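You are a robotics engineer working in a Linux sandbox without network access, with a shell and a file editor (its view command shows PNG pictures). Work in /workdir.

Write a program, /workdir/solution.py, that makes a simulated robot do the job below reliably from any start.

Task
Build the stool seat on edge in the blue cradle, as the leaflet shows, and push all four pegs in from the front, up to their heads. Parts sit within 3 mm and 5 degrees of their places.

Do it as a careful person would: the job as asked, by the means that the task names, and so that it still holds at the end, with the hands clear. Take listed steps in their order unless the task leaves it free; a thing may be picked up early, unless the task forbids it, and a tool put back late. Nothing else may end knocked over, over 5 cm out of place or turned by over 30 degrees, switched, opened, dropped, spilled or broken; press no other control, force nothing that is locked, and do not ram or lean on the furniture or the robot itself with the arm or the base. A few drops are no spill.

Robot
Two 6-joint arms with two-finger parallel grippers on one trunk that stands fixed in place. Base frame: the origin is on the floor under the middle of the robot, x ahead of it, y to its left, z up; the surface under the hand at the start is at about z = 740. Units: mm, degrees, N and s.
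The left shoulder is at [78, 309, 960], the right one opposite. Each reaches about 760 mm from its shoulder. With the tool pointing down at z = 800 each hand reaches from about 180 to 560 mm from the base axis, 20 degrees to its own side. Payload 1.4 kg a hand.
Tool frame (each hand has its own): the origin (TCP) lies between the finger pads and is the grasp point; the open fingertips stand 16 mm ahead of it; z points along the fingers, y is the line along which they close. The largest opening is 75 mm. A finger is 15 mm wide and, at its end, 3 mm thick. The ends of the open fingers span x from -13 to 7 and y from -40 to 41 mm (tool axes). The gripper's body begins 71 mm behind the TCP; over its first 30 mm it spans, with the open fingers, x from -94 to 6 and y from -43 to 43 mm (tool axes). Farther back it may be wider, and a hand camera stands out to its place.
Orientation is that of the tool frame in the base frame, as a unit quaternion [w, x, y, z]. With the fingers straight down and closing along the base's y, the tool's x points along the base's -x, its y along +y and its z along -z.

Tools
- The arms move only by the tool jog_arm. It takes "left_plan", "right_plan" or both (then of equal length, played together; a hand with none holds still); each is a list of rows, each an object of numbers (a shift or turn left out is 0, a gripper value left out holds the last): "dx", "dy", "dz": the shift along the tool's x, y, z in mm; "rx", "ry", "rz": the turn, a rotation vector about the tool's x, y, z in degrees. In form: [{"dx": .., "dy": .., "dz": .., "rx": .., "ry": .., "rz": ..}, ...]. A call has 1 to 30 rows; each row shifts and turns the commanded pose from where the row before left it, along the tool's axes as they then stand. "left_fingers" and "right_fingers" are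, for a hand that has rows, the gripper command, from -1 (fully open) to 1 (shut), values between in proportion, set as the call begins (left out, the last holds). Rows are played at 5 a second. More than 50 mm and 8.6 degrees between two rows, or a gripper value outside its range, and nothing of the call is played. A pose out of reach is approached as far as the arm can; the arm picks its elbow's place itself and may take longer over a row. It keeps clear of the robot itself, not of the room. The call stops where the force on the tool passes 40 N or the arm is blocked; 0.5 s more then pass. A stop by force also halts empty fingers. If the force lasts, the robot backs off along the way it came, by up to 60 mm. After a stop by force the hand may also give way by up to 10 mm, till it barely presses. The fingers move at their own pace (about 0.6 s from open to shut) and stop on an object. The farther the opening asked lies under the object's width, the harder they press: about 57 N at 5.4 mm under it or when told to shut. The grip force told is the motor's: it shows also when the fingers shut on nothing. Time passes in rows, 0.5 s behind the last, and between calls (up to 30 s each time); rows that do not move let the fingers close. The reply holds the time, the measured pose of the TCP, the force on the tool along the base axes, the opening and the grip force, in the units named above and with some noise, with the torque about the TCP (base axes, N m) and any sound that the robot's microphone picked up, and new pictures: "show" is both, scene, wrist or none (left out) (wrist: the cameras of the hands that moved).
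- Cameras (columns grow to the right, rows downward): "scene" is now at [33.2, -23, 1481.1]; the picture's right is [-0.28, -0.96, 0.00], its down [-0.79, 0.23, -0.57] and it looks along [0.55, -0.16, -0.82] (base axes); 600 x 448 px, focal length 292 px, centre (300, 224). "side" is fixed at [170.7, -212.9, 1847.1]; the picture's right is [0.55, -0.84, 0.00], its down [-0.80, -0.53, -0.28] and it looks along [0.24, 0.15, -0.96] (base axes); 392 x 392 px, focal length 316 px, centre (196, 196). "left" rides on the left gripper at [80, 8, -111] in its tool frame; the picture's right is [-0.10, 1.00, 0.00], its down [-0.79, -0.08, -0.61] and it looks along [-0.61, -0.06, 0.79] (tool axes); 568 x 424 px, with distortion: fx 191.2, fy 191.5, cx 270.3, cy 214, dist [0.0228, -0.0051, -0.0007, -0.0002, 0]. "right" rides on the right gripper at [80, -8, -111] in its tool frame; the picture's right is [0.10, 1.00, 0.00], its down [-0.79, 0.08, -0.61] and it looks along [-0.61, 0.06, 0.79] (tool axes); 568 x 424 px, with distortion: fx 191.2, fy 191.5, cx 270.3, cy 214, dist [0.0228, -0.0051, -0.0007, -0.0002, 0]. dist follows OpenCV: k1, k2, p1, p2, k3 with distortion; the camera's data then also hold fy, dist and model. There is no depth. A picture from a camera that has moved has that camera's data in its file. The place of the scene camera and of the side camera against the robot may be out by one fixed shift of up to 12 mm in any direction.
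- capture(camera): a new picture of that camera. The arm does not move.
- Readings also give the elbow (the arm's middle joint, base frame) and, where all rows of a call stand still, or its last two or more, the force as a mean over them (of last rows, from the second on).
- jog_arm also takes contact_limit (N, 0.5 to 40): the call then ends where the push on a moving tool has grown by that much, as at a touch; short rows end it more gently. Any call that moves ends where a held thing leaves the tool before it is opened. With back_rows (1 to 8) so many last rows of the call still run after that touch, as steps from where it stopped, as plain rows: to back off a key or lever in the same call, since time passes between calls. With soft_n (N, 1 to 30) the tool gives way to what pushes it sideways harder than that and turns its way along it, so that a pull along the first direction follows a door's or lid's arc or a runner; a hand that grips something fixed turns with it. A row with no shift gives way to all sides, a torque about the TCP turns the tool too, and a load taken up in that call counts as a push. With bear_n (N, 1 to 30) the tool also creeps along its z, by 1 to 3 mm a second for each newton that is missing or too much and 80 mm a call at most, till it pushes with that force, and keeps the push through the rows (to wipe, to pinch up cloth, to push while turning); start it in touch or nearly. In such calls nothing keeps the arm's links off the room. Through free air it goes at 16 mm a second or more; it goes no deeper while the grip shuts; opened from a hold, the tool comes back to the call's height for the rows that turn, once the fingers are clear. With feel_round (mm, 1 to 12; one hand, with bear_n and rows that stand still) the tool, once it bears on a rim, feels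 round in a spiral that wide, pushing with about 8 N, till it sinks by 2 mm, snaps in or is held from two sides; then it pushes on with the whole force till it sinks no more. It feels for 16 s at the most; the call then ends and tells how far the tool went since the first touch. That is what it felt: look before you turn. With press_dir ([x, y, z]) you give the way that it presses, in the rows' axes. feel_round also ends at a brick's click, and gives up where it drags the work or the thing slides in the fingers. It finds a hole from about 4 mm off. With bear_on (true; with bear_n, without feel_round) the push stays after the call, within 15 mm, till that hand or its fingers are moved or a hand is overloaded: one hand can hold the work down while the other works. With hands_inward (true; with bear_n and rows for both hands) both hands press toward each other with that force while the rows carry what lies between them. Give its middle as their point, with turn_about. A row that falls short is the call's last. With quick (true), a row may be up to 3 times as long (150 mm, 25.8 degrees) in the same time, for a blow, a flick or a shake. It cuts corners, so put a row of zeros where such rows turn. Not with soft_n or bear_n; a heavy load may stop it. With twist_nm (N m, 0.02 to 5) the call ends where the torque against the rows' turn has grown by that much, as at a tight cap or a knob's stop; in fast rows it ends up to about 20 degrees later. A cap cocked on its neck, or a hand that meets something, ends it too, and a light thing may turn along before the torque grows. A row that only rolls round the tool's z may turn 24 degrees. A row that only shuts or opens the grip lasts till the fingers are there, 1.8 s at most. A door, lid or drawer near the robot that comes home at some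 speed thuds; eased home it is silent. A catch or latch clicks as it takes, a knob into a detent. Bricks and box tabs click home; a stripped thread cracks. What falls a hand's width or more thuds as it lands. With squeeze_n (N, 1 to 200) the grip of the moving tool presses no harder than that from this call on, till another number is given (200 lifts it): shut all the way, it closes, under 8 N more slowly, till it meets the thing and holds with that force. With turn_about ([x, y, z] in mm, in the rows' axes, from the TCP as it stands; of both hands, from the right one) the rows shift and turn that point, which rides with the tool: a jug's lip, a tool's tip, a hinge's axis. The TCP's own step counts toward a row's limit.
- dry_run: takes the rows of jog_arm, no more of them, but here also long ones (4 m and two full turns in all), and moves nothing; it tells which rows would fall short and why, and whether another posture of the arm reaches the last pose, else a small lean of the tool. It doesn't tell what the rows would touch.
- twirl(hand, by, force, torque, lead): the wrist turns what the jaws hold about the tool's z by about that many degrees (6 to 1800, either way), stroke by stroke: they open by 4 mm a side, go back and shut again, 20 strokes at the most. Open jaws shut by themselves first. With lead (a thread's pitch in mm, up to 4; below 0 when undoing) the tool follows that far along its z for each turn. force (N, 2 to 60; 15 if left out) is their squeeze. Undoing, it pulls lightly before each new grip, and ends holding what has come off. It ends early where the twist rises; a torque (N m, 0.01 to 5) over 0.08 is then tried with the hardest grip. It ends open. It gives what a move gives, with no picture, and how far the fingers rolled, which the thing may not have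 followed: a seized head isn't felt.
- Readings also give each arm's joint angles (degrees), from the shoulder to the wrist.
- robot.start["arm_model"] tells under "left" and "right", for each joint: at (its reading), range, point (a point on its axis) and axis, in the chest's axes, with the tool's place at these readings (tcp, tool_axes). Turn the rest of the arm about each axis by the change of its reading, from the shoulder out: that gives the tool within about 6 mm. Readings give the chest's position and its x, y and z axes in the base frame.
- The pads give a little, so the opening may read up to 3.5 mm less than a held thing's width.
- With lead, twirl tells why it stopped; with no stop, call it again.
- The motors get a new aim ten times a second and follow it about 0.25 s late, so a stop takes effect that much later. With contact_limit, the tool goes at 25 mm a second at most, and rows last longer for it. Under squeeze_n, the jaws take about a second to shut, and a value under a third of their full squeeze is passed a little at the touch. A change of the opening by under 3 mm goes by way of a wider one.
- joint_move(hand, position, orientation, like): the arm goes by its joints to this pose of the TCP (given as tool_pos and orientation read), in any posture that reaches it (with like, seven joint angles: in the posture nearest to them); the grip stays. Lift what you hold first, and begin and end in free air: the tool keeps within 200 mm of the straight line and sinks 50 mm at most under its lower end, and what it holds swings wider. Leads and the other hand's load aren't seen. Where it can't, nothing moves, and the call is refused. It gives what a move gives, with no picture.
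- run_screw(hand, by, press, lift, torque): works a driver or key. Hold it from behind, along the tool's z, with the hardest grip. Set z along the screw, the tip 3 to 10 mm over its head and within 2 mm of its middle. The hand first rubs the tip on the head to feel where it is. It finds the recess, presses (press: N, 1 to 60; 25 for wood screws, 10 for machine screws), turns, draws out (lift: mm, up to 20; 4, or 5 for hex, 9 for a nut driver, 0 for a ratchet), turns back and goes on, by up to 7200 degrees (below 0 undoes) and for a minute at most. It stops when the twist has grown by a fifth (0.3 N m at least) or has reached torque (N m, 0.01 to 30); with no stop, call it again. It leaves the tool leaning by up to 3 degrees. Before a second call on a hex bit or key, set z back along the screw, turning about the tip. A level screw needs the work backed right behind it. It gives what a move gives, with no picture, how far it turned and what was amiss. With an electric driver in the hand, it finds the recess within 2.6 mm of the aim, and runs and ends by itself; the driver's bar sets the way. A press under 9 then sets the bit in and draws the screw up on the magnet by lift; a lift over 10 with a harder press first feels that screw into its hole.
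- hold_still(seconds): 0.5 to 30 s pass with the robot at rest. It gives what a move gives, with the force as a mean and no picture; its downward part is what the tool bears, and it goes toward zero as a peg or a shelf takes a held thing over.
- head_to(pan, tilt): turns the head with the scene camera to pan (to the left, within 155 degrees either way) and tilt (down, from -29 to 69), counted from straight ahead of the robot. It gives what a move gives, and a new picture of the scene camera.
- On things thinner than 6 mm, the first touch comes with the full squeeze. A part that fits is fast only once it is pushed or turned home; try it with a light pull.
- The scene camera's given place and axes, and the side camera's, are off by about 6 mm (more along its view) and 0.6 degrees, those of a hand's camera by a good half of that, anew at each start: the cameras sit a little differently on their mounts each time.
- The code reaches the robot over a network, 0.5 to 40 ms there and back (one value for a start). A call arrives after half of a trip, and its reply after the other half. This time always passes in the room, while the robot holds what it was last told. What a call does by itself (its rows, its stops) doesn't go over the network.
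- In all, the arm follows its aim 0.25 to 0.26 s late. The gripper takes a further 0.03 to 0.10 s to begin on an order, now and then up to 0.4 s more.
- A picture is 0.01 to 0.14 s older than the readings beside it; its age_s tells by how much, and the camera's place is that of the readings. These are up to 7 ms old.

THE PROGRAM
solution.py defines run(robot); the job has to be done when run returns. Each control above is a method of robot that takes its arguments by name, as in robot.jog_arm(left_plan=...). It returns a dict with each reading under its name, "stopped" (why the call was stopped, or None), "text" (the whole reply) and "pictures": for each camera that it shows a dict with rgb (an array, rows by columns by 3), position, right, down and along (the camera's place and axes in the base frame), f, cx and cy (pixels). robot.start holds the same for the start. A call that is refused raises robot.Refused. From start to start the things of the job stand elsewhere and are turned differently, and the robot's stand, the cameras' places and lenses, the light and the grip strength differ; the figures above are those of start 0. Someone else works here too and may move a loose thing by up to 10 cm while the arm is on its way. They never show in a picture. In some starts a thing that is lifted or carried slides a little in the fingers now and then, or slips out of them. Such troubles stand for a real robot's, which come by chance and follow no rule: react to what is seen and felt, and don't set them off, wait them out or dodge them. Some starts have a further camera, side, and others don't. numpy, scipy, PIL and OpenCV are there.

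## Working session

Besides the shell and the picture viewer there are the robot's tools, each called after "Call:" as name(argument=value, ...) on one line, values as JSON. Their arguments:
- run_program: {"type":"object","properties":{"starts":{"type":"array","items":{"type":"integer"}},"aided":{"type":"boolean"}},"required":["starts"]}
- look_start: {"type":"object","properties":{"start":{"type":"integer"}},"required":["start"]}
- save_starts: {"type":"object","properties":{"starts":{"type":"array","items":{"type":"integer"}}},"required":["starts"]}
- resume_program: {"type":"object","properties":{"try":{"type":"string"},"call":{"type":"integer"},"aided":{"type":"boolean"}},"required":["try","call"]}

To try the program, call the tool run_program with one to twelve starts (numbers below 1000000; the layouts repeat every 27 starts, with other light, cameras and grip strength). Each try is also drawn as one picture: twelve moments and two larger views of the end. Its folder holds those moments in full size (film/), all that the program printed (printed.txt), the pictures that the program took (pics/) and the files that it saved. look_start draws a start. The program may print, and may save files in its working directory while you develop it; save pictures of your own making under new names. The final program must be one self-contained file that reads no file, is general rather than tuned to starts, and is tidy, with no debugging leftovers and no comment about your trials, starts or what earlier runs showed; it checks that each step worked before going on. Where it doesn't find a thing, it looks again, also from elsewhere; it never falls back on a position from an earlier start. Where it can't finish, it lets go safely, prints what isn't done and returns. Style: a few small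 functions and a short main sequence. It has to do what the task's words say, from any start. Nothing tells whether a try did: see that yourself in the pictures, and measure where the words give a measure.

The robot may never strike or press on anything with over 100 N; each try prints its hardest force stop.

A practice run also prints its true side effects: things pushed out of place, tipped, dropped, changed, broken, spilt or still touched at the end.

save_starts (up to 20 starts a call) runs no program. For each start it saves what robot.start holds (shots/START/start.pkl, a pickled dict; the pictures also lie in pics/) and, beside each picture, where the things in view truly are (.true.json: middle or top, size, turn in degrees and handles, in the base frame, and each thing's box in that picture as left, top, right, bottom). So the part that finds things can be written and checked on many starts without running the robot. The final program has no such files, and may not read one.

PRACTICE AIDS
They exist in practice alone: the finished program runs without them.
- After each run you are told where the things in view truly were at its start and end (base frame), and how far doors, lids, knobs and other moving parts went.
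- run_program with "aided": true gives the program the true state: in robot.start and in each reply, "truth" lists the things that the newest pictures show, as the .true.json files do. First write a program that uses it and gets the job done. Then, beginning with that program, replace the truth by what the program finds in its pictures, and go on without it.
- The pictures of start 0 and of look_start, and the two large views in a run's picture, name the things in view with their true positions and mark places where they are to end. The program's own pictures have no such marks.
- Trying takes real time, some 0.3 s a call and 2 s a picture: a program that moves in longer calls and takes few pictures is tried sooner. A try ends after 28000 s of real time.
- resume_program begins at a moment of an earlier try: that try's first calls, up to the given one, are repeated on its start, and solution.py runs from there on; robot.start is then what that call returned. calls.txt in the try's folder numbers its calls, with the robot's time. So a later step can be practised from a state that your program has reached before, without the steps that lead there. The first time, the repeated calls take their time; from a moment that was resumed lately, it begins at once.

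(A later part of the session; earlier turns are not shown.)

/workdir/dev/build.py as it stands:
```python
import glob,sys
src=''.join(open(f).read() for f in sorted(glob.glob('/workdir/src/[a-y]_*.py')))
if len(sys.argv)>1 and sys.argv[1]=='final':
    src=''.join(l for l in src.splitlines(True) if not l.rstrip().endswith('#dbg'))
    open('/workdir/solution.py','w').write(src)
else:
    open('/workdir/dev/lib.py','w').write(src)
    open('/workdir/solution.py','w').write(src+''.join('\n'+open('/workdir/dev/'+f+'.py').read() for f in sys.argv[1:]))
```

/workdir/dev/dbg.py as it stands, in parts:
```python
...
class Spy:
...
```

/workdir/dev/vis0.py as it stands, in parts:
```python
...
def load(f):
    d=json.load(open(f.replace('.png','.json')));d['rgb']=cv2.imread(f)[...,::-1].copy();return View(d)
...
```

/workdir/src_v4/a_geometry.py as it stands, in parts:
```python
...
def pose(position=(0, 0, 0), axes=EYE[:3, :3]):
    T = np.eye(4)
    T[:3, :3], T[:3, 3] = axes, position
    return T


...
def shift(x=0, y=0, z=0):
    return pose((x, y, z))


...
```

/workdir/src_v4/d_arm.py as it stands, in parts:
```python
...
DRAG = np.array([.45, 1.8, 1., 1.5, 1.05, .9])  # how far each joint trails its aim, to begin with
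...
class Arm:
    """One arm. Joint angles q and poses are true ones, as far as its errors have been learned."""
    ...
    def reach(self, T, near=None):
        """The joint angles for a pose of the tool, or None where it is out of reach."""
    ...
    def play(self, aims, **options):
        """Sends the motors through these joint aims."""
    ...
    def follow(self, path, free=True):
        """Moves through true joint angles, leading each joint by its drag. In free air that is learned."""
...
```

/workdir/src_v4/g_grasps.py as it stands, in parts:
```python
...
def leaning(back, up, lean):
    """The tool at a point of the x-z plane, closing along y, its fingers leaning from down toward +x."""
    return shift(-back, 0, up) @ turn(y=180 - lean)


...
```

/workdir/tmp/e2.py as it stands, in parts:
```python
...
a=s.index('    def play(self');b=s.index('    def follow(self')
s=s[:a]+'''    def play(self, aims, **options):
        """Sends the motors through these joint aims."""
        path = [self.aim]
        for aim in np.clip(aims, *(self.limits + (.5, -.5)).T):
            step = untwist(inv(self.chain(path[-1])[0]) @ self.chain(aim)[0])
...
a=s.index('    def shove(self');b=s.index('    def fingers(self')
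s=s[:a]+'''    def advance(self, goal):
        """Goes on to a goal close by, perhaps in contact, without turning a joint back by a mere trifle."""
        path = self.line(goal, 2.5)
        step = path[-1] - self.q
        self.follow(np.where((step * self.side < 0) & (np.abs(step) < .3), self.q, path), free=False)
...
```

```bash
cd /workdir; sed -n 1416,1431p runs/032_start59/fits.txt | cut -c1-200; sed -n 1453,1469p runs/032_start59/fits.txt | cut -c1-200;  sed -n 1491,1508p runs/032_start59/fits.txt | cut -c1-200; sed -n 1176,1190p runs/032_start54/fits.txt | cut -c1-200; cat tmp/mont.py
```

```text
effort inf 2.2
  call 396 jog_arm t=734.1  [] w=74.9,23.8 
  call 397 jog_arm t=735.4  [] w=74.9,23.8 
     r e=[-0.22  0.59 -0.55  1.23 -0.7  -0.13] side=[ 1  1  1 -1 -1 -1] run=[57.9 15.6 23.3 11.6 10.3 47.9] -> [-1.3 -0.8 -4. ]
  call 398 jog_arm t=736.1  [] w=74.9,23.8 
213 fixed q0.58 w480 [-3.9  0.8  0.1  0.  -0.2 -0.5]
213 held q0.78 w195 [ 0.1  0.  -0.2 -0.1  0.1  0.1]
  call 399 jog_arm t=737.8  [] w=50.1,23.8 
  call 400 jog_arm t=744.5  [] w=50.1,23.8 
  call 401 jog_arm t=746.0  [] w=50.1,23.8 
     l e=[ 0.01  0.8  -0.1   0.12 -0.08  0.24] side=[ 1  1  1  1 -1 -1] run=[48.6  9.9 14.9  2.  54.  56.7] -> [ 0.6 -0.4 -4.3]
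  call 402 jog_arm t=746.7  [] w=50.1,23.8 
214 fixed q0.80 w336 [ 0.7 -1.9  2.1  0.8 -0.2 -0.3]
214 part q0.75 w55 [-5.9 -3.7 -1.9 -0.3 -0.3  0.6]
sight False 0.08 [399.28  34.06 986.87] [0.86 1.68 1.37 0.7  0.48 0.42]
!! aceback (most recent call last):
effort inf 2.2
  call 404 jog_arm t=754.8  [] w=50.1,23.8 
     l e=[-0.17 -0.03  0.49 -0.03 -0.79 -0.19] side=[-1  1 -1  1  1  1] run=[48.1  7.5 14.1 35.5 54.5 56.7] -> [-0.6 -2.2 -2.1]
  call 405 jog_arm t=756.5  [] w=50.1,23.8 
     r e=[ 0.11  0.37 -0.09  0.48  0.25  0.22] side=[ 1 -1  1 -1 -1  1] run=[ 2.  15.4 15.9  4.6  6.2  6.9] -> [-1.  -0.8 -3.1]
  call 406 jog_arm t=757.2  [] w=50.1,23.8 
215 fixed q0.59 w331 [ 0.2  0.9  1.  -0.1 -0.   0.4]
215 SLID q0.40 w147 [-2.5  2.8 -4.3 -0.2 -2.1  0.6]
  call 407 jog_arm t=758.8  [] w=50.1,23.8 
  call 408 jog_arm t=765.5  [] w=50.1,23.8 
  call 409 jog_arm t=766.8  [] w=50.1,23.8 
     l e=[-0.2   0.52  0.15 -0.08  0.47 -0.61] side=[-1  1  1 -1 -1 -1] run=[ 6.4  8.4 16.1 29.6 39.  41.8] -> [ 2.6  1.5 -3.8]
  call 410 jog_arm t=767.5  [] w=50.1,23.8 
216 fixed q0.83 w448 [-0.2  1.2 -2.  -0.1 -0.1 -0.2]
216 part q0.90 w60 [ 1.  -1.1 -0.5 -0.2 -0.  -0.2]
sight False 0.05 [329.06  18.34 997.24] [3.67 1.77 2.2  1.18 0.72 1.74]
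!! aceback (most recent call last):
effort inf 2.2
  call 412 jog_arm t=776.6  [] w=50.1,23.8 
  call 413 jog_arm t=777.5  [] w=50.1,23.8 
     l e=[-0.56  0.1   0.22  0.13 -0.41 -0.48] side=[-1  1 -1  1  1  1] run=[62.6 48.2 19.2 35.5 43.6 43.1] -> [-2.1  0.5 -1.4]
  call 414 jog_arm t=779.4  [] w=50.1,23.8 
     r e=[ 0.18  0.11  0.44  0.3   0.22 -0.08] side=[-1  1 -1 -1 -1 -1] run=[ 2.9  6.3 13.8  7.7  5.8  5.4] -> [-2.  -0.6 -5.3]
  call 415 jog_arm t=780.1  [] w=50.1,23.8 
217 fixed q0.00 w0 [0. 0. 0. 0. 0. 0.]
217 SLID q0.33 w199 [ 5.1 -1.9  6.6 -1.4  3.4 -0.1]
  call 416 jog_arm t=781.6  [] w=50.1,23.8 
  call 417 jog_arm t=788.2  [] w=50.1,23.8 
  call 418 jog_arm t=791.1  [] w=50.1,23.8 
     l e=[ 0.52  0.35  0.33 -0.51  1.09  0.14] side=[-1  1 -1  1  1  1] run=[ 9.7 11.6  1.2  3.   3.3  5.7] -> [ 1.9 -1.1 -3.4]
  call 419 jog_arm t=791.9  [] w=50.1,23.8 
218 fixed q0.80 w413 [ 0.5  2.2  1.  -0.2 -0.2 -0.3]
218 part q0.83 w75 [ 0.5 -0.9  3.   0.6 -0.3 -0.2]
sight False 0.09 [ 384.32   61.9  1083.23] [0.88 1.26 0.88 0.33 0.37 0.39]
!! aceback (most recent call last):
effort inf 2.2
  call 346 jog_arm t=775.1  [] w=75.1,23.5 
     r e=[0.68 0.67 0.74 0.6  0.83 0.28] side=[ 1  1  1 -1  1  1] run=[80.4 10.3  9.7  1.7 20.6  8.2] -> [ -3.5  -0.7 -10.3]
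  call 347 jog_arm t=775.8  [] w=75.1,23.5 
176 fixed q0.37 w317 [-3.8 -3.7 -1.5  0.7 -0.5 -0. ]
176 held q0.81 w211 [ 0.2  0.1  0.3  0.1 -0.3 -0. ]
  call 348 jog_arm t=777.6  [] w=50.2,23.5 
  call 349 jog_arm t=784.6  [] w=50.2,23.5 
  call 350 jog_arm t=786.3  [] w=50.2,23.5 
     l e=[-0.36  0.35  0.35  0.78 -0.23 -1.03] side=[-1  1 -1 -1  1  1] run=[ 5.9 16.7  1.8 33.3 13.4 10.9] -> [-0.3  1.7 -5.4]
  call 351 jog_arm t=787.1  [] w=50.2,23.5 
177 fixed q0.81 w198 [ 1.6  1.1 -0.1  0.4 -0.2 -0.5]
177 part q0.45 w65 [ 6.4  2.7 -1.  -0.3  0.7 -2.7]
sight False 0.0 [ 348.9     2.75 1076.45] [5.83 5.83 3.26 1.71 1.71 2.94]
!! aceback (most recent call last):
import sys,cv2,numpy as np
def mont(files,out,cols,scale=1,labels=None):
    ims=[cv2.imread(f) if isinstance(f,str) else f for f in files]
    ims=[cv2.resize(i,None,fx=scale,fy=scale,interpolation=cv2.INTER_CUBIC if scale>1 else cv2.INTER_AREA) for i in ims]
    h=max(i.shape[0] for i in ims);w=max(i.shape[1] for i in ims)
    rows=(len(ims)+cols-1)//cols
    M=np.zeros((rows*h,cols*w,3),np.uint8)
    for k,i in enumerate(ims):
        M[k//cols*h:k//cols*h+i.shape[0],k%cols*w:k%cols*w+i.shape[1]]=i
        if labels: cv2.putText(M,str(labels[k]),(k%cols*w+4,k//cols*h+16),0,0.55,(0,255,0),2)
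    cv2.imwrite(out,M)
if __name__=='__main__':
    mont(sys.argv[4:],sys.argv[1],int(sys.argv[2]),float(sys.argv[3]),[f.split('/')[-1] for f in sys.argv[4:]])
```

```bash
cd /workdir; python3 tmp/mont.py tmp/m.png 3 .45 runs/032_start59/ov/{213,214,215,216,217,218}.jpg runs/032_start54/ov/{176,177}.jpg runs/032_start62/ov/$(sed -n 1107p runs/032_start62/fits.txt | cut -d' ' -f1).jpg
```

```text
(no output)
```

View /workdir/tmp/m.png

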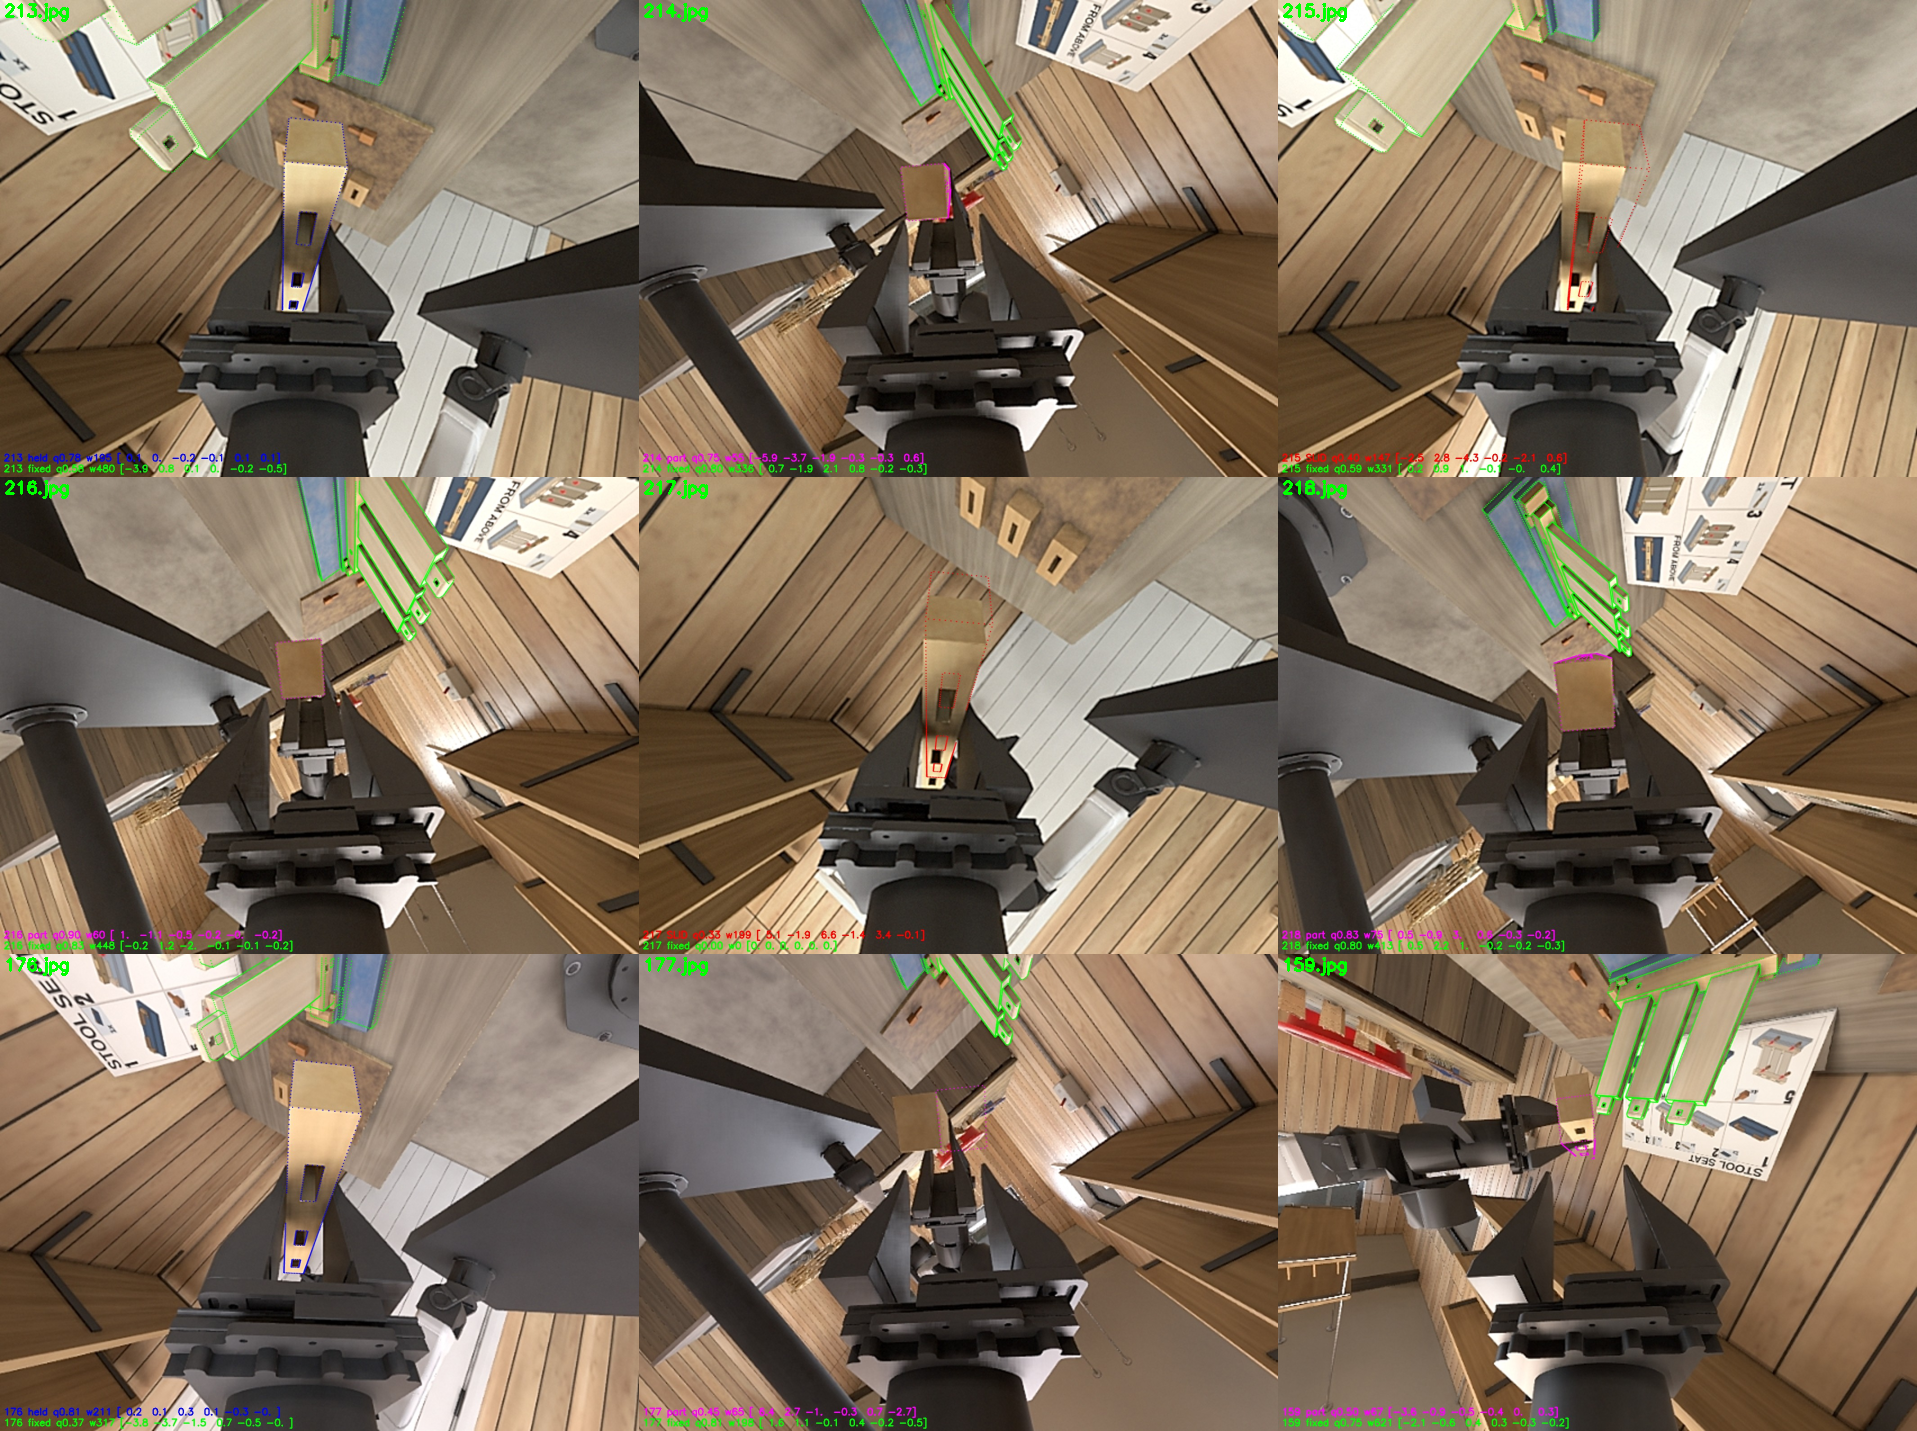

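```bash
cd /workdir; export OMP_NUM_THREADS=1 OPENBLAS_NUM_THREADS=1; cat > tmp/js.py <<'E'
import pickle,glob,numpy as np
np.set_printoptions(suppress=True,precision=2,linewidth=200)
def loadall(f):
    out=[]
    with open(f,'rb') as h:
        while True:
            try: out.append(pickle.load(h))
            except Exception: return out
R=[]
for f in sorted(glob.glob('/workdir/runs/03[012]*/joints.pkl')+glob.glob('/workdir/runs/029*/joints.pkl')):
    r=loadall(f)
    for i,x in enumerate(r): x['f']=f.split('/')[-2];x['i']=i
    R+=r
if __name__=='__main__':
    print(len(R),R[0].keys())
    A=lambda k,S:np.array([x[k] for x in S])
    S=[x for x in R if x['free']]
    run=A('run',S);e=A('e',S);side=A('side',S);lead=A('lead',S)
    long=run.max(1)>8
    for name,m in(('long',long),('short',~long)):
        print(name,m.sum())
        for j in range(6):
            print(' J',j+1,end=': ')
            for lo,hi in((0,.7),(.7,.9),(.9,1.5),(1.5,3),(3,8),(8,400)):
                k=m&(run[:,j]>=lo)&(run[:,j]<hi)
                if k.sum()>5: print(f'[{lo},{hi}) n{k.sum()} e*s {np.mean(e[k,j]*side[k,j]):.2f}±{np.std(e[k,j]*side[k,j]):.2f} L {np.mean(lead[k,j]*side[k,j]):.2f}',end=' | ')
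            print()
E
python3 tmp/js.py
```

```text
2833 dict_keys(['arm', 'q', 'lead', 'side', 'run', 'free', 'e', 'n', 'last', 'load', 'J', 'T', 'f', 'm', 'i'])
long 1470
 J 1: [0,0.7) n91 e*s 0.09±0.16 L 0.39 | [0.7,0.9) n78 e*s 0.03±0.20 L 0.45 | [0.9,1.5) n37 e*s 0.01±0.13 L 0.47 | [1.5,3) n76 e*s 0.02±0.14 L 0.45 | [3,8) n139 e*s 0.01±0.17 L 0.46 | [8,400) n1049 e*s -0.02±0.26 L 0.49 | 
 J 2: [0,0.7) n46 e*s 0.24±0.36 L 1.23 | [0.7,0.9) n16 e*s 0.16±0.42 L 1.44 | [0.9,1.5) n30 e*s 0.13±0.32 L 1.53 | [1.5,3) n80 e*s 0.08±0.51 L 1.47 | [3,8) n309 e*s 0.07±0.34 L 1.44 | [8,400) n989 e*s 0.15±0.45 L 1.30 | 
 J 3: [0,0.7) n18 e*s 0.67±0.54 L 0.50 | [0.7,0.9) n39 e*s 0.06±0.41 L 0.98 | [0.9,1.5) n29 e*s 0.24±0.48 L 0.81 | [1.5,3) n87 e*s 0.05±0.44 L 0.99 | [3,8) n256 e*s 0.08±0.48 L 0.96 | [8,400) n1041 e*s -0.03±0.59 L 1.05 | 
 J 4: [0,0.7) n6 e*s 0.09±0.53 L 0.94 | [0.7,0.9) n18 e*s 0.03±0.43 L 1.22 | [0.9,1.5) n8 e*s 0.17±0.58 L 1.29 | [1.5,3) n35 e*s 0.14±0.45 L 1.20 | [3,8) n47 e*s 0.06±0.60 L 1.30 | [8,400) n1356 e*s 0.06±0.52 L 1.29 | 
 J 5: [0,0.7) n109 e*s 0.29±0.44 L 0.51 | [0.7,0.9) n92 e*s 0.12±0.31 L 0.84 | [0.9,1.5) n71 e*s 0.18±0.26 L 0.83 | [1.5,3) n97 e*s -0.01±0.30 L 1.02 | [3,8) n289 e*s 0.07±0.34 L 0.94 | [8,400) n812 e*s -0.01±0.41 L 1.03 | 
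 J 6: [0,0.7) n71 e*s 0.30±0.36 L 0.59 | [0.7,0.9) n78 e*s 0.04±0.23 L 0.87 | [0.9,1.5) n35 e*s 0.03±0.26 L 0.87 | [1.5,3) n61 e*s 0.12±0.27 L 0.77 | [3,8) n130 e*s 0.13±0.30 L 0.74 | [8,400) n1095 e*s -0.02±0.34 L 0.89 | 
short 580
 J 1: [0,0.7) n23 e*s 0.03±0.10 L 0.43 | [0.7,0.9) n455 e*s -0.01±0.12 L 0.48 | [0.9,1.5) n31 e*s -0.02±0.14 L 0.46 | [1.5,3) n67 e*s 0.00±0.12 L 0.47 | 
 J 2: [0,0.7) n13 e*s -0.09±0.23 L 1.31 | [0.7,0.9) n167 e*s 0.03±0.33 L 1.13 | [0.9,1.5) n184 e*s -0.08±0.30 L 1.59 | [1.5,3) n144 e*s -0.05±0.33 L 1.44 | [3,8) n72 e*s -0.03±0.30 L 1.48 | 
 J 3: [0,0.7) n9 e*s -0.11±0.28 L 1.07 | [0.7,0.9) n215 e*s 0.01±0.35 L 1.02 | [0.9,1.5) n57 e*s 0.02±0.65 L 0.99 | [1.5,3) n194 e*s 0.01±0.34 L 1.09 | [3,8) n105 e*s -0.07±0.62 L 1.21 | 
 J 4: [0,0.7) n8 e*s 0.32±0.44 L 1.06 | [0.7,0.9) n173 e*s -0.06±0.39 L 1.45 | [0.9,1.5) n187 e*s -0.01±0.48 L 1.18 | [1.5,3) n142 e*s -0.07±0.52 L 1.46 | [3,8) n70 e*s -0.14±0.67 L 1.51 | 
 J 5: [0,0.7) n22 e*s 0.02±0.18 L 1.06 | [0.7,0.9) n451 e*s -0.03±0.23 L 1.07 | [0.9,1.5) n57 e*s -0.05±0.24 L 1.08 | [1.5,3) n44 e*s -0.02±0.31 L 1.07 | [3,8) n6 e*s -0.29±0.35 L 1.40 | 
 J 6: [0,0.7) n20 e*s -0.00±0.20 L 1.00 | [0.7,0.9) n436 e*s 0.01±0.21 L 0.90 | [0.9,1.5) n60 e*s -0.01±0.24 L 0.92 | [1.5,3) n56 e*s -0.01±0.21 L 0.87 | [3,8) n8 e*s -0.10±0.17 L 0.96 | 
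```

```bash
cd /workdir; cat dev/x1.py | head -60; cat dev/x3.py | head -50; python3 - <<'E'
import pickle
s=pickle.load(open('/workdir/shots/0/start.pkl','rb'))
print(s.keys()); print(s['arm_model']['left'])
E
```

```text
def run(robot):
    b=unsnap('/workdir/runs/024_start1/snap_66.pkl',Spy(robot))
    j=SLATS[0]
    a=fetch(b,j)
    o=b.other(a)
    park(b,o)
    travel(b,a,short_of(b,j,a,j.depth+25))
    side=np.sign(apply(inv(b.seat(j)),o.pivots[0])[1])
    pts=apply(b.seat(j),np.vstack([j.tips-k*j.axis for k in (28,40,55)]))
    print(look_at(b,o,pts,b.seat(j)[:3,:3]@(.45,-side,-.45),160))
    for off,kw in (((2.5,0),dict(bear_n=6,feel_round=4)),((-3,0),dict(bear_n=4,feel_round=4)),((0,0),dict(bear_n=4)),((1.5,2),dict(bear_n=4,soft_n=1))):
        for k in range(3):
            observe(b,j,a,[o,a])
            a.settle(shift(*off)@short_of(b,j,a,j.depth+3),-UP)
        print('before',observe(b,j,a,[o]),untwist(inv(b.seat(j))@a.T@a.grip).round(1),truth_near(b,j))
        t=b.robot.last['t']
        r=b.robot.jog_arm(**{a.name+'_plan':[{}]*20},press_dir=(-a.chain(a.reading)[0][2,:3]).tolist(),**kw)
        print(kw,round(r['t']-t,1),[l for l in r['text'].splitlines() if not l.startswith(('left_','right_','chest','head'))],r[a.name+'_ft_force'])
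        a.read(r);print('lead',a.aim-a.reading)
        a.forget(1)
        print('after',observe(b,j,a,[o]),untwist(inv(b.seat(j))@a.T@a.grip).round(1),truth_near(b,j))
        a.aim=a.reading.copy();a.side*=0;a.bias*=0
        a.follow(a.line(shift(z=50)@a.T),free=False)
        print('lifted',a.aim-a.reading-a.side*a.drag)
        T=a.chain(a.reading+(0,-3,0,0,0,0))[0];x=Rotation.from_matrix(T[:3,:3]).as_quat()
        aim=a.reading+(0,-3,0,0,0,0)
        r=b.robot.joint_move(hand=a.name,position=T[:3,3].tolist(),orientation=np.roll(x,1).tolist())
        a.read(r);a.aim=aim
        print('jm',r['t'],a.aim-a.reading)
        q=a.q
        a.follow(np.linspace(q,q+(3,-3,3,3,3,3),4)[1:],free=False)
        print('then',a.aim-a.reading-a.side*a.drag)
        travel(b,a,short_of(b,j,a,j.depth+25))
def run(robot):
    robot=Spy(robot);b=unsnap('/workdir/runs/012_start1/snap_slats.pkl',robot)
    for j in SLATS: b.built[j].T=j.seat(b)
    j=TOP;L,R=b.arms;p=[p for p in b.loose if p.shape is RAIL][0]
    park(b,L)
    P=placings(b,j,L);K=picks(b,p,R,GRASPS[RAIL])
    c,give,take,T,like=meeting(b,RAIL,R,{g:c+g.cost for g,(c,_) in K.items()},L,{g:c+g.cost for g,(c,S) in P.items()})
    print(c,untwist(give.T),untwist(take.T),T)
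    p.T=K[give][1];pick(b,R,p,give)
    held_pose(b,R,b.view(R));print('  grip change',untwist(inv(R.T@R.grip)@p.T).round(1))
    snap(b,'picked')
    hand_over(b,R,L,take,T,like)
    L.grip=L.grip@inv(P[take][1])
    held_pose(b,L,b.view(L));print('  grip change',untwist(inv(L.T@L.grip)@p.T).round(1));L.grip=inv(L.T)@p.T
    park(b,R)
    travel(b,L,shift(*-(j.depth+25)*j.way(b))@j.seat(b)@inv(L.grip))
    seat=j.seat(b)
    V=vantage(b,R,apply(seat,[(-13,y,z) for y in(-87,0,87) for z in (0,20,40)]),seat[:3,0]+.15*UP,190);print(V)
    R.fingers(OPEN);travel(b,R,V)
    snap(b,'top')
    for w in (None,R):
        g=observe(b,j,L,w);print(untwist(inv(j.seat(b))@L.T@g).round(1),truth(robot,'rail'))
dict_keys(['stopped', 'text', 't', 'left_tool_pos', 'left_orientation', 'left_ft_force', 'left_torque', 'left_width', 'left_gripper_force', 'left_joint angles', 'left_elbow', 'right_tool_pos', 'right_orientation', 'right_ft_force', 'right_torque', 'right_width', 'right_gripper_force', 'right_joint angles', 'right_elbow', 'chest position', 'chest axes', 'head pan, tilt', 'pictures', 'arm_model'])
{'at': [-25.83, 6.5, 0.0, 94.22, 79.36, 90.13, -25.23], 'range': [[-148.0, 173.0], [-88.0, 118.0], [0.0, 0.0], [2.0, 175.0], [-88.0, 88.0], [2.0, 178.0], [-118.0, 118.0]], 'point': [[60.0, 300.0, -40.9], [78.0, 308.7, 0.0], [78.0, 308.7, 0.0], [104.9, 321.7, 262.3], [331.6, 431.5, 275.7], [367.1, 448.6, 201.7], [331.4, 431.5, 166.4]], 'axis': [[0.0, 0.0, -1.0], [-0.4357, 0.9001, 0.0], [0.0, 0.0, 0.0], [-0.4357, 0.9001, 0.0], [-0.4357, 0.9001, 0.0], [0.9001, 0.4357, -0.0013], [0.0022, -0.0015, 1.0]], 'slides': [False, False, False, False, False, False, False], 'tcp': [287.2, 431.2, 35.5], 'tool_axes': [[-0.9999, -0.0104, 0.0022], [-0.0104, 0.9999, 0.0015], [-0.0022, 0.0015, -1.0]]}
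```

```bash
cd /workdir; ls runs | head -30; for r in runs/00[1-6]*; do echo == $r; wc $r/printed.txt; tail -25 $r/solution.py | cut -c1-160 | head -0; done; head -c 3500 runs/003*/printed.txt
```

```text
004_start9
005_start9
006_start9
007_start9
008_start8
008_start9
009_start1
010_start1
011_start1
012_start1
013_start1
014_start1
015_start1
016_start1
017_start1
018_start1
019_start1
020_start2
020_start25
020_start3
021_start0
021_start10
021_start13
021_start15
021_start19
021_start2
021_start21
021_start22
021_start4
021_start7
== runs/004_start9
  38  689 4771 runs/004_start9/printed.txt
== runs/005_start9
  19  453 2383 runs/005_start9/printed.txt
== runs/006_start9
  67  930 5501 runs/006_start9/printed.txthead: cannot open 'runs/003*/printed.txt' for reading: No such file or directory
```

```bash
cd /workdir; for r in runs/004_start9 runs/005_start9 runs/006_start9; do echo == $r; tail -28 $r/solution.py | cut -c1-160; head -c 1500 $r/printed.txt; done
```

```text
== runs/004_start9
            out.append(dict(dx=d[0],dy=d[1],dz=d[2],rx=r[0],ry=r[1],rz=r[2]))
        return out
    def go(s,p,R,**k):
        rows=s.rows(p,R)+[{}]
        o=s.r.jog_arm(**{s.h+'_plan':rows},**k)
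        s.p=np.array(p,float);s.R=R
        e=Rot.from_matrix(Rq(o[s.h+'_orientation'])@R.T).as_rotvec(degrees=True)
        print(s.h,np.round(p),'err',np.round(np.array(o[s.h+'_tool_pos'])-p,1),np.round(e,1),o['stopped'],o[s.h+'_joint angles'],o[s.h+'_ft_force'])
        return o
def run(robot):
    print(os.getcwd(),os.listdir('.'),os.path.exists('/workdir/shots'),[a for a in dir(robot) if a[0]!='_'])
    print(robot.start.get('truth'))
    L=Arm(robot,'left');R=Arm(robot,'right')
    o=R.go([400,-100,960],tilt(60),show='wrist');print(o['text'],o.keys())
    R.go([560,-60,900],tilt(100),show='wrist')
    R.go([650,-60,900],tilt(110),show='wrist')
    R.go([650,-60,960],tilt(110),show='wrist')
    R.go([520,-60,900],tilt(40),show='wrist')
    R.go([470,-60,850],tilt(40),show='wrist')
    R.go([440,-60,810],tilt(70),show='wrist')
    R.go([530,-60,850],tilt(10),show='wrist')
    R.go([480,-270,850],tilt(20),show='wrist')
    R.go([460,-270,790],tilt(20),show='wrist')
    R.go([510,-375,820],tilt(0),show='wrist')
    L.go([330,280,1000],tilt(60),show='wrist')
    L.go([390,286,950],tilt(80),show='wrist')
    L.go([390,286,850],tilt(60),show='wrist')
    L.go([390,286,790],tilt(60),show='wrist')
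/workdir/runs/004_start9 ['.link', 'solution.py', 'printed.txt', 'pics'] True ['Refused', 'start']
[{'name': 'seat slat', 'centre': [460.0, 286.0, 859.0], 'size': [54.0, 14.0, 218.0], 'yaw': -95.0, 'tilt': 0, 'foot_top_z': [750.0, 968.0]}, {'name': 'seat slat', 'centre': [540.0, 279.0, 859.0], 'size': [54.0, 14.0, 218.0], 'yaw': -95.0, 'tilt': 0, 'foot_top_z': [750.0, 968.0]}, {'name': 'seat slat', 'centre': [619.0, 273.0, 859.0], 'size': [54.0, 14.0, 218.0], 'yaw': -95.0, 'tilt': 0, 'foot_top_z': [750.0, 968.0]}, {'name': 'mortised rail', 'centre': [507.0, -342.0, 764.0], 'size': [230.0, 24.0, 30.0], 'yaw': 0.0, 'tilt': 0, 'foot_top_z': [749.0, 779.0]}, {'name': 'square peg', 'centre': [481.0, 174.0, 756.0], 'size': [14.0, 14.0, 45.0], 'yaw': -95.0, 'tilt': 90, 'foot_top_z': [749.0, 763.0]}, {'name': 'square peg', 'centre': [458.0, -272.0, 756.0], 'size': [14.0, 14.0, 45.0], 'yaw': -90.0, 'tilt': 90, 'foot_top_z': [749.0, 763.0]}, {'name': 'mortised rail', 'centre': [507.0, -410.0, 764.0], 'size': [230.0, 24.0, 30.0], 'yaw': 0.0, 'tilt': 0, 'foot_top_z': [749.0, 779.0]}, {'name': 'square peg', 'centre': [580.0, 165.0, 756.0], 'size': [14.0, 14.0, 45.0], 'yaw': -95.0, 'tilt': 90, 'foot_top_z': [749.0, 763.0]}, {'name': 'square peg', 'centre': [558.0, -272.0, 756.0], 'size': [14.0, 14.0, 45.0], 'yaw': -90.0, 'tilt': 90, 'foot_top_z': [749.0, 763.0]}, {'name': 'parts board', 'centre': [507.0, -337.0, 744.0], 'size': [210.0, 270.0, 9.0], 'yaw': -90.0, 'tilt': 0, 'foot_top_z': [7== runs/005_start9
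import sys; sys.path.insert(0,'/workdir/dev')
from base0 import *
def run(robot):
    L=Arm(robot,'left');R=Arm(robot,'right')
    w=dict(show='wrist')
    R.go([400,-150,960],tilt(40))
    R.go([600,-70,940],tilt(45,20),**w)
    R.go([620,-70,930],tilt(52,25),**w)
    R.go([620,-150,840],tilt(45,20),**w)
    R.go([600,-160,830],tilt(45,20),**w)
    R.go([570,-170,830],tilt(25,10),**w)
    R.go([560,-70,830],tilt(25,60),**w)
    R.go([560,-70,830],tilt(25,-40),**w)
    R.go([520,-275,830],tilt(35,0))
    R.go([530,-275,790],tilt(40,0),**w)
    R.go([460,-300,805],tilt(45,-80),**w)
    R.go([440,-360,805],tilt(45,-85),**w)
    R.go([520,-342,810],tilt(30,0),**w)
    R.go([470,-342,810],tilt(0,0),**w)
    L.go([330,300,1020],tilt(40))
    L.go([510,283,1000],tilt(50),**w)
    L.go([500,283,1030],tilt(25),**w)
    L.go([460,250,1010],tilt(45,-80),**w)
    L.go([500,283,1010],tilt(62,-10),**w)
right [ 400 -150  960] err [-3.9 -2.4  4.3] [-0.1  1.2  1.3] None [28.8, -1.7, 0.0, 115.1, 31.1, 107.0, 22.2] [-0.9, -2.6, 0.5] 
right [600 -70 940] err [0.6 5.4 9.2] [ 0.6 -1.7 -0.9] None [24.3, 41.0, 0.0, 65.8, 26.6, 93.7, 3.7] [-12.0, -3.9, -3.7] 
right [620 -70 930] err [-1.6  2.5 11.4] [-0.1 -0.  -1.1] None [22.4, 40.9, 0.0, 70.9, 16.3, 88.8, -1.0] [-0.4, 1.4, 2.6] 
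right [ 620 -150  840] err [ 1.  -1.1 14.4] [-0.  -0.5 -1.1] None [14.2, 44.8, 0.0, 80.7, 9.2, 86.8, -3.4] [0.2, 0.7, 3.6] 
right [ 600 -160  830] err [ -7.2   0.6 -15.9] [-0.8  2.6 -0.8] None [14.0, 44.3, 0.0, 89.7, 3.8, 86.4, -3.8] [9.9, 3.5, -2.2] 
right [ 570 -170  830] err [4.6 1.  8.6] [ 0.7 -1.5  1.1] None [14.3, 48.5, 0.0, 69.4, 35.4, 91.0, 3.1] [-11.3, -3.0, -0.4] 
right [560 -70 830] err [ 7.6 -3.5 10.7] [ 0.  -2.  -1.9] None [22.4, 58.8, 0.0, 49.3, 49.4, 76.4, -33.4] [-13.8, -5.3, -1.8] 
right [560 -70 830] err [ 7.3  1.5 14.1] [ 1.8 -2.   1. ] None [27.2, 73.4, 0.0, 18.9, 74.5, 112.0, 64.1] [-4.0, -3.2, 1.0] 
right [ 520 -275  830] err [-6.6 -4.4 -6.9] [-0.5  2.4 -1.8] None [3.4, 29.9, 0.0, 107.4, 10.2, 93.2, 4.1] [9.2, 0.5, -2.3] 
right [ 530 -275  790] err [ 0.6 -1.7 12.3] [ 0.1  0.  -1. ] None [3.5, 32.6, 0.0, 112.9, -5.3, 92.9, 3.6] [1.1, 0.2, 2.9] 
right [ 460 -300  805] err [-0.9  0.1  3.6] [ 0.9 -0.6  0.5] None [12.2, 37.4, 0.0, 99.3, 44.3, 134.2, 92.4] [-7.7, -4.0, 0.7] 
right [ 440 -360  805] err [-8.8  3.4 -7. ] [ 0.4  1.9 -0.7] None [4.4, 35.5, 0.0, 105.7, 40.7, 134.5, 90.2] [3.7, 1.1, == runs/006_start9
import sys; sys.path.insert(0,'/workdir/dev')
from base1 import *
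def run(robot):
    L=JArm(robot,'left');R=JArm(robot,'right')
    w=dict(show='wrist')
    R.gop([400,-150,960],tilt(40))
    R.gop([560,-70,870],tilt(35))
    q0=R.qc.copy()
    for d in list(np.arange(0,3.1,.5))+list(np.arange(2.5,-3.1,-.5))+list(np.arange(-2.5,3.1,.5)):
        R.goq(q0+d*np.array([1,-1,1,1,1,1]),**w)
    o=robot.hold_still(seconds=3);print(np.array(o['right_joint angles'])[J]-R.qc)
    rng=np.random.default_rng(0)
    for i in range(16):
        R.gop(np.array([540,-90,880])+rng.uniform(-1,1,3)*[40,70,30],tilt(rng.uniform(15,55),rng.uniform(-30,70),rng.uniform(-25,25)),**w)
    R.gop([350,-350,980],tilt(20))
    L.gop([330,150,1020],tilt(40))
    L.gop([450,0,1020],tilt(40))
    for i in range(14):
        L.gop(np.array([530,-40,890])+rng.uniform(-1,1,3)*[40,50,30],tilt(rng.uniform(25,55),rng.uniform(-60,10),rng.uniform(-25,25)),**w)
    save()
r [ 29.35  -1.1  115.95  28.98 108.36  23.3 ] [-0.35 -0.6  -0.55  2.02 -1.36 -1.3 ]  
r [ 27.57  46.2   68.62  33.36 105.39  23.15] [ 0.83 -1.4   0.68 -0.96  1.11 -0.75]  
r [ 27.57  46.2   68.62  33.36 105.39  23.15] [ 0.83 -1.3   0.58 -0.76  1.11 -0.75]  
r [ 28.07  45.7   69.12  33.86 105.89  23.65] [ 0.43 -0.9   0.08 -0.86  0.71 -0.75]  
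r [ 28.57  45.2   69.62  34.36 106.39  24.15] [ 0.13 -0.5  -0.32 -1.26  0.21 -0.95]  
r [ 29.07  44.7   70.12  34.86 106.89  24.65] [-0.27  0.   -0.72 -1.26 -0.19 -0.65]  
r [ 29.57  44.2   70.62  35.36 107.39  25.15] [-0.27  0.5  -0.32 -1.76 -0.69 -0.85]  
r [ 30.07  43.7   71.12  35.86 107.89  25.65] [-0.17  0.9  -0.22 -1.56 -0.79 -0.75]  
r [ 30.57  43.2   71.62  36.36 108.39  26.15] [-0.47  1.4  -0.52 -1.56 -0.89 -0.85]  
r [ 30.07  43.7   71.12  35.86 107.89  25.65] [-0.07  0.9  -0.02 -0.96 -0.39 -0.45]  
r [ 29.57  44.2   70.62  35.36 107.39  25.15] [ 0.23  0.4   0.48 -0.46  0.11  0.05]  
r [ 29.07  44.7   70.12  34.86 106.89  24.65] [0.73 0.   0.88 0.04 0.51 0.55]  
r [ 28.57  45.2   69.62  34.36 106.39  24.15] [ 0.53 -0.5   1.38  0.54  1.01  0.95]  
r [ 28.07  45.7   69.12  33.86 105.89  23.65] [ 0.53 -0.9   1.48  1.04  1.11  0.85]  
r [ 27.57  46.2   68.62  33.36 105.39  23.15] [ 0.43 -1.4   1.28  1.54  0.81  0.85]  
r [ 27.07  46.7   68.12  32.86 104.89  22.65] [ 0.53 -1.9   1.78  0.74  1.11  0.65]  
r [ 26.57  47.2   67.62  32.36 104.39  22.15] [ 0.53 -1.7   1.38  1.24  1.01  0.65]  
r [ 26.07  47.7   67.12  31.86 103.89  21.65
```

```bash
cd /workdir; cat > dev/x10.py <<'E'
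def run(robot):
    robot=Spy(robot);a=Arm(robot,'right');out=[]
    def go(T): a.follow(np.linspace(a.q,a.reach(T),8)[1:])
    def rec(tag): out.append(dict(tag=tag,aim=a.aim.copy(),q=a.reading.copy(),f=robot.last['right_ft_force'],m=robot.last['right_torque'],t=robot.last['t']))
    go(pose((400,-200,1000))@leaning(0,0,40))
    for name,T in (('far',pose((560,20,900))@leaning(0,0,66)),('near',pose((480,-200,900))@leaning(0,0,66))):
        go(shift(z=60)@T);go(T);print(name,a.q)
        for j in range(6):
            for s in (1,-1):
                d=np.eye(6)[j]*s
                a.play([a.aim+d*k*DRAG[j] for k in (.8,1.6,2.4,2.4)]);rec((name,j,s,-1))
                for k in range(14):
                    a.play([a.aim+d*.1]);rec((name,j,s,k))
    pickle.dump(out,open('ramp.pkl','wb'))
E
python3 dev/build.py dbg x10
```

```text
(no output)
```

Call:
run_program(starts=[0])

```text
start 0: the program ran to its end; ended at 288 s after 365 calls; force stops 0; side effects: none; picture: runs/033_start0/film.png
truly, at the start (base frame, mm): seat slat middle [456.0, 206.0, 859.0], turned -95.0 degrees; seat slat middle [535.0, 198.0, 859.0], turned -95.0 degrees; seat slat middle [615.0, 191.0, 859.0], turned -95.0 degrees; mortised rail middle [489.0, -402.0, 764.0], turned 7.0 degrees; square peg middle [476.0, 93.0, 756.0], turned -95.0 degrees; square peg middle [431.0, -338.0, 756.0], turned -83.0 degrees; mortised rail middle [477.0, -496.0, 764.0], turned 17.0 degrees; square peg middle [575.0, 84.0, 756.0], turned -95.0 degrees; square peg middle [531.0, -327.0, 756.0], turned -83.0 degrees; seat cradle middle [507.0, -120.0, 770.0], turned -90.0 degrees; parts board middle [488.0, -397.0, 744.0], turned -83.0 degrees; parts board middle [531.0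, 153.0, 759.0], turned -95.0 degrees
truly, at the end (base frame, mm): seat slat middle [456.0, 206.0, 859.0], turned -95.0 degrees; seat slat middle [535.0, 198.0, 859.0], turned -95.0 degrees; seat slat middle [615.0, 191.0, 859.0], turned -95.0 degrees; mortised rail middle [489.0, -402.0, 764.0], turned 7.0 degrees; square peg middle [476.0, 93.0, 756.0], turned -95.0 degrees; square peg middle [431.0, -338.0, 756.0], turned -83.0 degrees; mortised rail middle [477.0, -496.0, 764.0], turned 17.0 degrees; square peg middle [575.0, 84.0, 756.0], turned -95.0 degrees; square peg middle [531.0, -327.0, 756.0], turned -83.0 degrees; seat cradle middle [507.0, -120.0, 770.0], turned -90.0 degrees; parts board middle [488.0, -397.0, 744.0], turned -83.0 degrees; seat leaflet middle [800.0, -94.0, 873.0], turned -90.0 degrees; parts board middle [531.0, 153.0, 759.0], turned -95.0 degrees
far [ 41.32  41.93  87.75  -8.3  127.2   20.17]
near [ 19.2    9.59 141.4  -35.24 107.29   8.27]
```

```bash
cd /workdir; python3 - <<'E'
import pickle,numpy as np
np.set_printoptions(suppress=True,precision=2,linewidth=220)
o=pickle.load(open('runs/033_start0/ramp.pkl','rb'))
for i in range(0,len(o),15):
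    S=o[i:i+15];n,j,s,_=S[0]['tag']
    q=np.array([x['q'] for x in S]);a=np.array([x['aim'] for x in S])
    print(n,'J',j+1,s,'lead0 %.2f'%((a-q)[0,j]*s),np.diff(q[:,j])*s,'oth',np.abs(np.delete(q-q[0],j,1)).max(0))
E
```

```text
far J 1 1 lead0 0.38 [ 0.18  0.06  0.32 -0.03  0.06  0.02 -0.    0.22  0.12  0.05  0.08  0.04  0.14  0.23] oth [0.25 0.28 0.34 0.47 0.28]
far J 1 -1 lead0 0.40 [-0.    0.24  0.01  0.24 -0.02  0.08  0.15  0.07  0.1   0.03  0.15  0.17  0.02  0.19] oth [0.18 0.2  0.36 0.11 0.19]
far J 2 1 lead0 1.45 [-0.    0.02  0.19  0.02 -0.01  0.25  0.01  0.14  0.09  0.09  0.07  0.19 -0.    0.17] oth [0.07 0.18 0.21 0.11 0.09]
far J 2 -1 lead0 2.50 [ 0.01  0.34  0.08 -0.04  0.01  0.12  0.36 -0.    0.21  0.02  0.1   0.09  0.2   0.12] oth [0.04 0.21 0.33 0.23 0.21]
far J 3 1 lead0 1.15 [ 0.03  0.43  0.12  0.06  0.    0.46  0.27  0.13  0.22 -0.03  0.05  0.1  -0.02  0.05] oth [0.09 0.24 0.9  0.1  0.15]
far J 3 -1 lead0 1.41 [-0.04  0.39  0.07  0.12  0.06 -0.11  0.12  0.18 -0.01  0.25  0.12  0.1   0.07 -0.16] oth [0.09 0.16 0.34 0.23 0.12]
far J 4 1 lead0 1.88 [ 0.14 -0.1  -0.01  0.07  0.86 -0.01  0.05  0.05 -0.06 -0.12  0.18  0.06 -0.21  0.05] oth [0.09 0.18 0.32 0.17 0.12]
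far J 4 -1 lead0 0.73 [-0.03 -0.09 -0.04  0.12  0.29 -0.28  0.5   0.13  0.33 -0.08 -0.02 -0.01  0.63 -0.14] oth [0.05 0.18 0.22 0.13 0.11]
far J 5 1 lead0 0.84 [-0.09  0.05  0.   -0.17  0.78  0.05  0.02  0.01  0.   -0.   -0.01  0.72  0.09  0.02] oth [0.07 0.19 0.15 0.22 0.19]
far J 5 -1 lead0 1.37 [ 0.1   0.52  0.01 -0.   -0.03  0.49 -0.07 -0.01  0.1  -0.09  0.47 -0.08 -0.06  0.37] oth [0.08 0.17 0.18 0.27 0.09]
far J 6 1 lead0 1.10 [ 0.16  0.28 -0.17  0.27  0.01 -0.    0.27  0.01  0.28  0.33  0.01  0.   -0.1   0.34] oth [0.07 0.16 0.17 0.35 0.12]
far J 6 -1 lead0 1.16 [-0.    0.56 -0.11  0.    0.    0.22  0.01 -0.01  0.    0.11  0.02  0.2   0.33 -0.  ] oth [0.05 0.09 0.38 0.41 0.1 ]
near J 1 1 lead0 0.25 [-0.08  0.01  0.34  0.08 -0.05  0.22  0.01  0.24 -0.08  0.02  0.06  0.1   0.08  0.07] oth [0.34 0.26 0.6  0.36 0.25]
near J 1 -1 lead0 0.10 [ 0.04  0.    0.17  0.05 -0.02  0.19 -0.01  0.26  0.13  0.03  0.05  0.    0.28  0.02] oth [0.07 0.15 0.27 0.34 0.13]
near J 2 1 lead0 1.29 [ 0.15  0.02  0.1   0.22  0.02  0.24 -0.02  0.07  0.14  0.02  0.19  0.21  0.01  0.31] oth [0.14 0.25 0.55 0.25 0.14]
near J 2 -1 lead0 1.22 [ 0.02  0.02 -0.    0.22 -0.05  0.15  0.15  0.02  0.23 -0.02  0.2  -0.    0.11  0.25] oth [0.14 0.12 0.21 0.19 0.13]
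near J 3 1 lead0 1.12 [0.09 0.19 0.29 0.02 0.06 0.04 0.26 0.03 0.14 0.03 0.03 0.28 0.04 0.08] oth [0.12 0.13 0.21 0.18 0.1 ]
near J 3 -1 lead0 0.83 [ 0.06  0.01  0.11  0.3  -0.07  0.04  0.09  0.19  0.15  0.08  0.03 -0.07  0.35  0.1 ] oth [0.09 0.12 0.22 0.28 0.14]
near J 4 1 lead0 2.05 [ 0.03  1.05 -0.03  0.06  0.34  0.02 -0.27  0.03  0.    0.04  0.55 -0.01  0.03  0.46] oth [0.09 0.16 0.32 0.23 0.12]
near J 4 -1 lead0 1.68 [ 0.11  0.11 -0.03  0.35 -0.13  0.17  0.07  0.09  0.3  -0.11  0.29  0.17 -0.07 -0.05] oth [0.12 0.13 0.3  0.19 0.07]
near J 5 1 lead0 1.03 [ 0.2   0.   -0.07 -0.01  0.49  0.27 -0.01  0.07  0.05  0.51  0.1  -0.02 -0.05 -0.03] oth [0.22 0.09 0.24 0.39 0.1 ]
near J 5 -1 lead0 1.28 [ 0.01 -0.05  0.64  0.15 -0.01 -0.1   0.35 -0.04 -0.12 -0.    0.2  -0.02  0.5   0.12] oth [0.16 0.05 0.22 0.16 0.1 ]
near J 6 1 lead0 0.82 [ 0.03  0.08  0.36  0.14 -0.02  0.11 -0.    0.37 -0.02  0.15 -0.03  0.07  0.41  0.01] oth [0.22 0.09 0.29 0.39 0.27]
near J 6 -1 lead0 1.39 [ 0.09  0.61 -0.08  0.05  0.    0.    0.2   0.1  -0.01  0.31 -0.   -0.    0.05  0.23] oth [0.16 0.09 0.14 0.11 0.23]
```

```bash
cd /workdir; cat > dev/x10.py <<'E'
def run(robot):
    robot=Spy(robot);a=Arm(robot,'right');out=[]
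    def go(T): a.follow(np.linspace(a.q,a.reach(T),8)[1:])
    def rec(tag): out.append(dict(tag=tag,aim=a.aim.copy(),q=a.reading.copy(),raw=np.array(robot.last['right_joint angles'])[a.used],p=robot.last['right_tool_pos'],o=robot.last['right_orientation'],f=robot.last['right_ft_force'],m=robot.last['right_torque'],t=robot.last['t']))
    go(pose((400,-200,1000))@leaning(0,0,40))
    for name,T in (('far',pose((560,20,900))@leaning(0,0,66)),):
        go(shift(z=60)@T);go(T);print(name,a.q)
        for k in range(15):
            a.play([a.aim]);rec(('still',0,1,k))
        for j in range(6):
            for s in (1,-1):
                d=np.eye(6)[j]*s
                a.play([a.aim+d*k*DRAG[j] for k in (.8,1.6,2.4,2.4)]);rec((name,j,s,-1))
                for k in range(14):
                    w=np.sign(a.aim-a.reading)*DRAG*.9
                    a.play([a.aim-w,a.aim-w,a.aim+d*.1]);rec((name,j,s,k))
    pickle.dump(out,open('ramp.pkl','wb'))
E
python3 dev/build.py dbg x10
```

```text
(no output)
```

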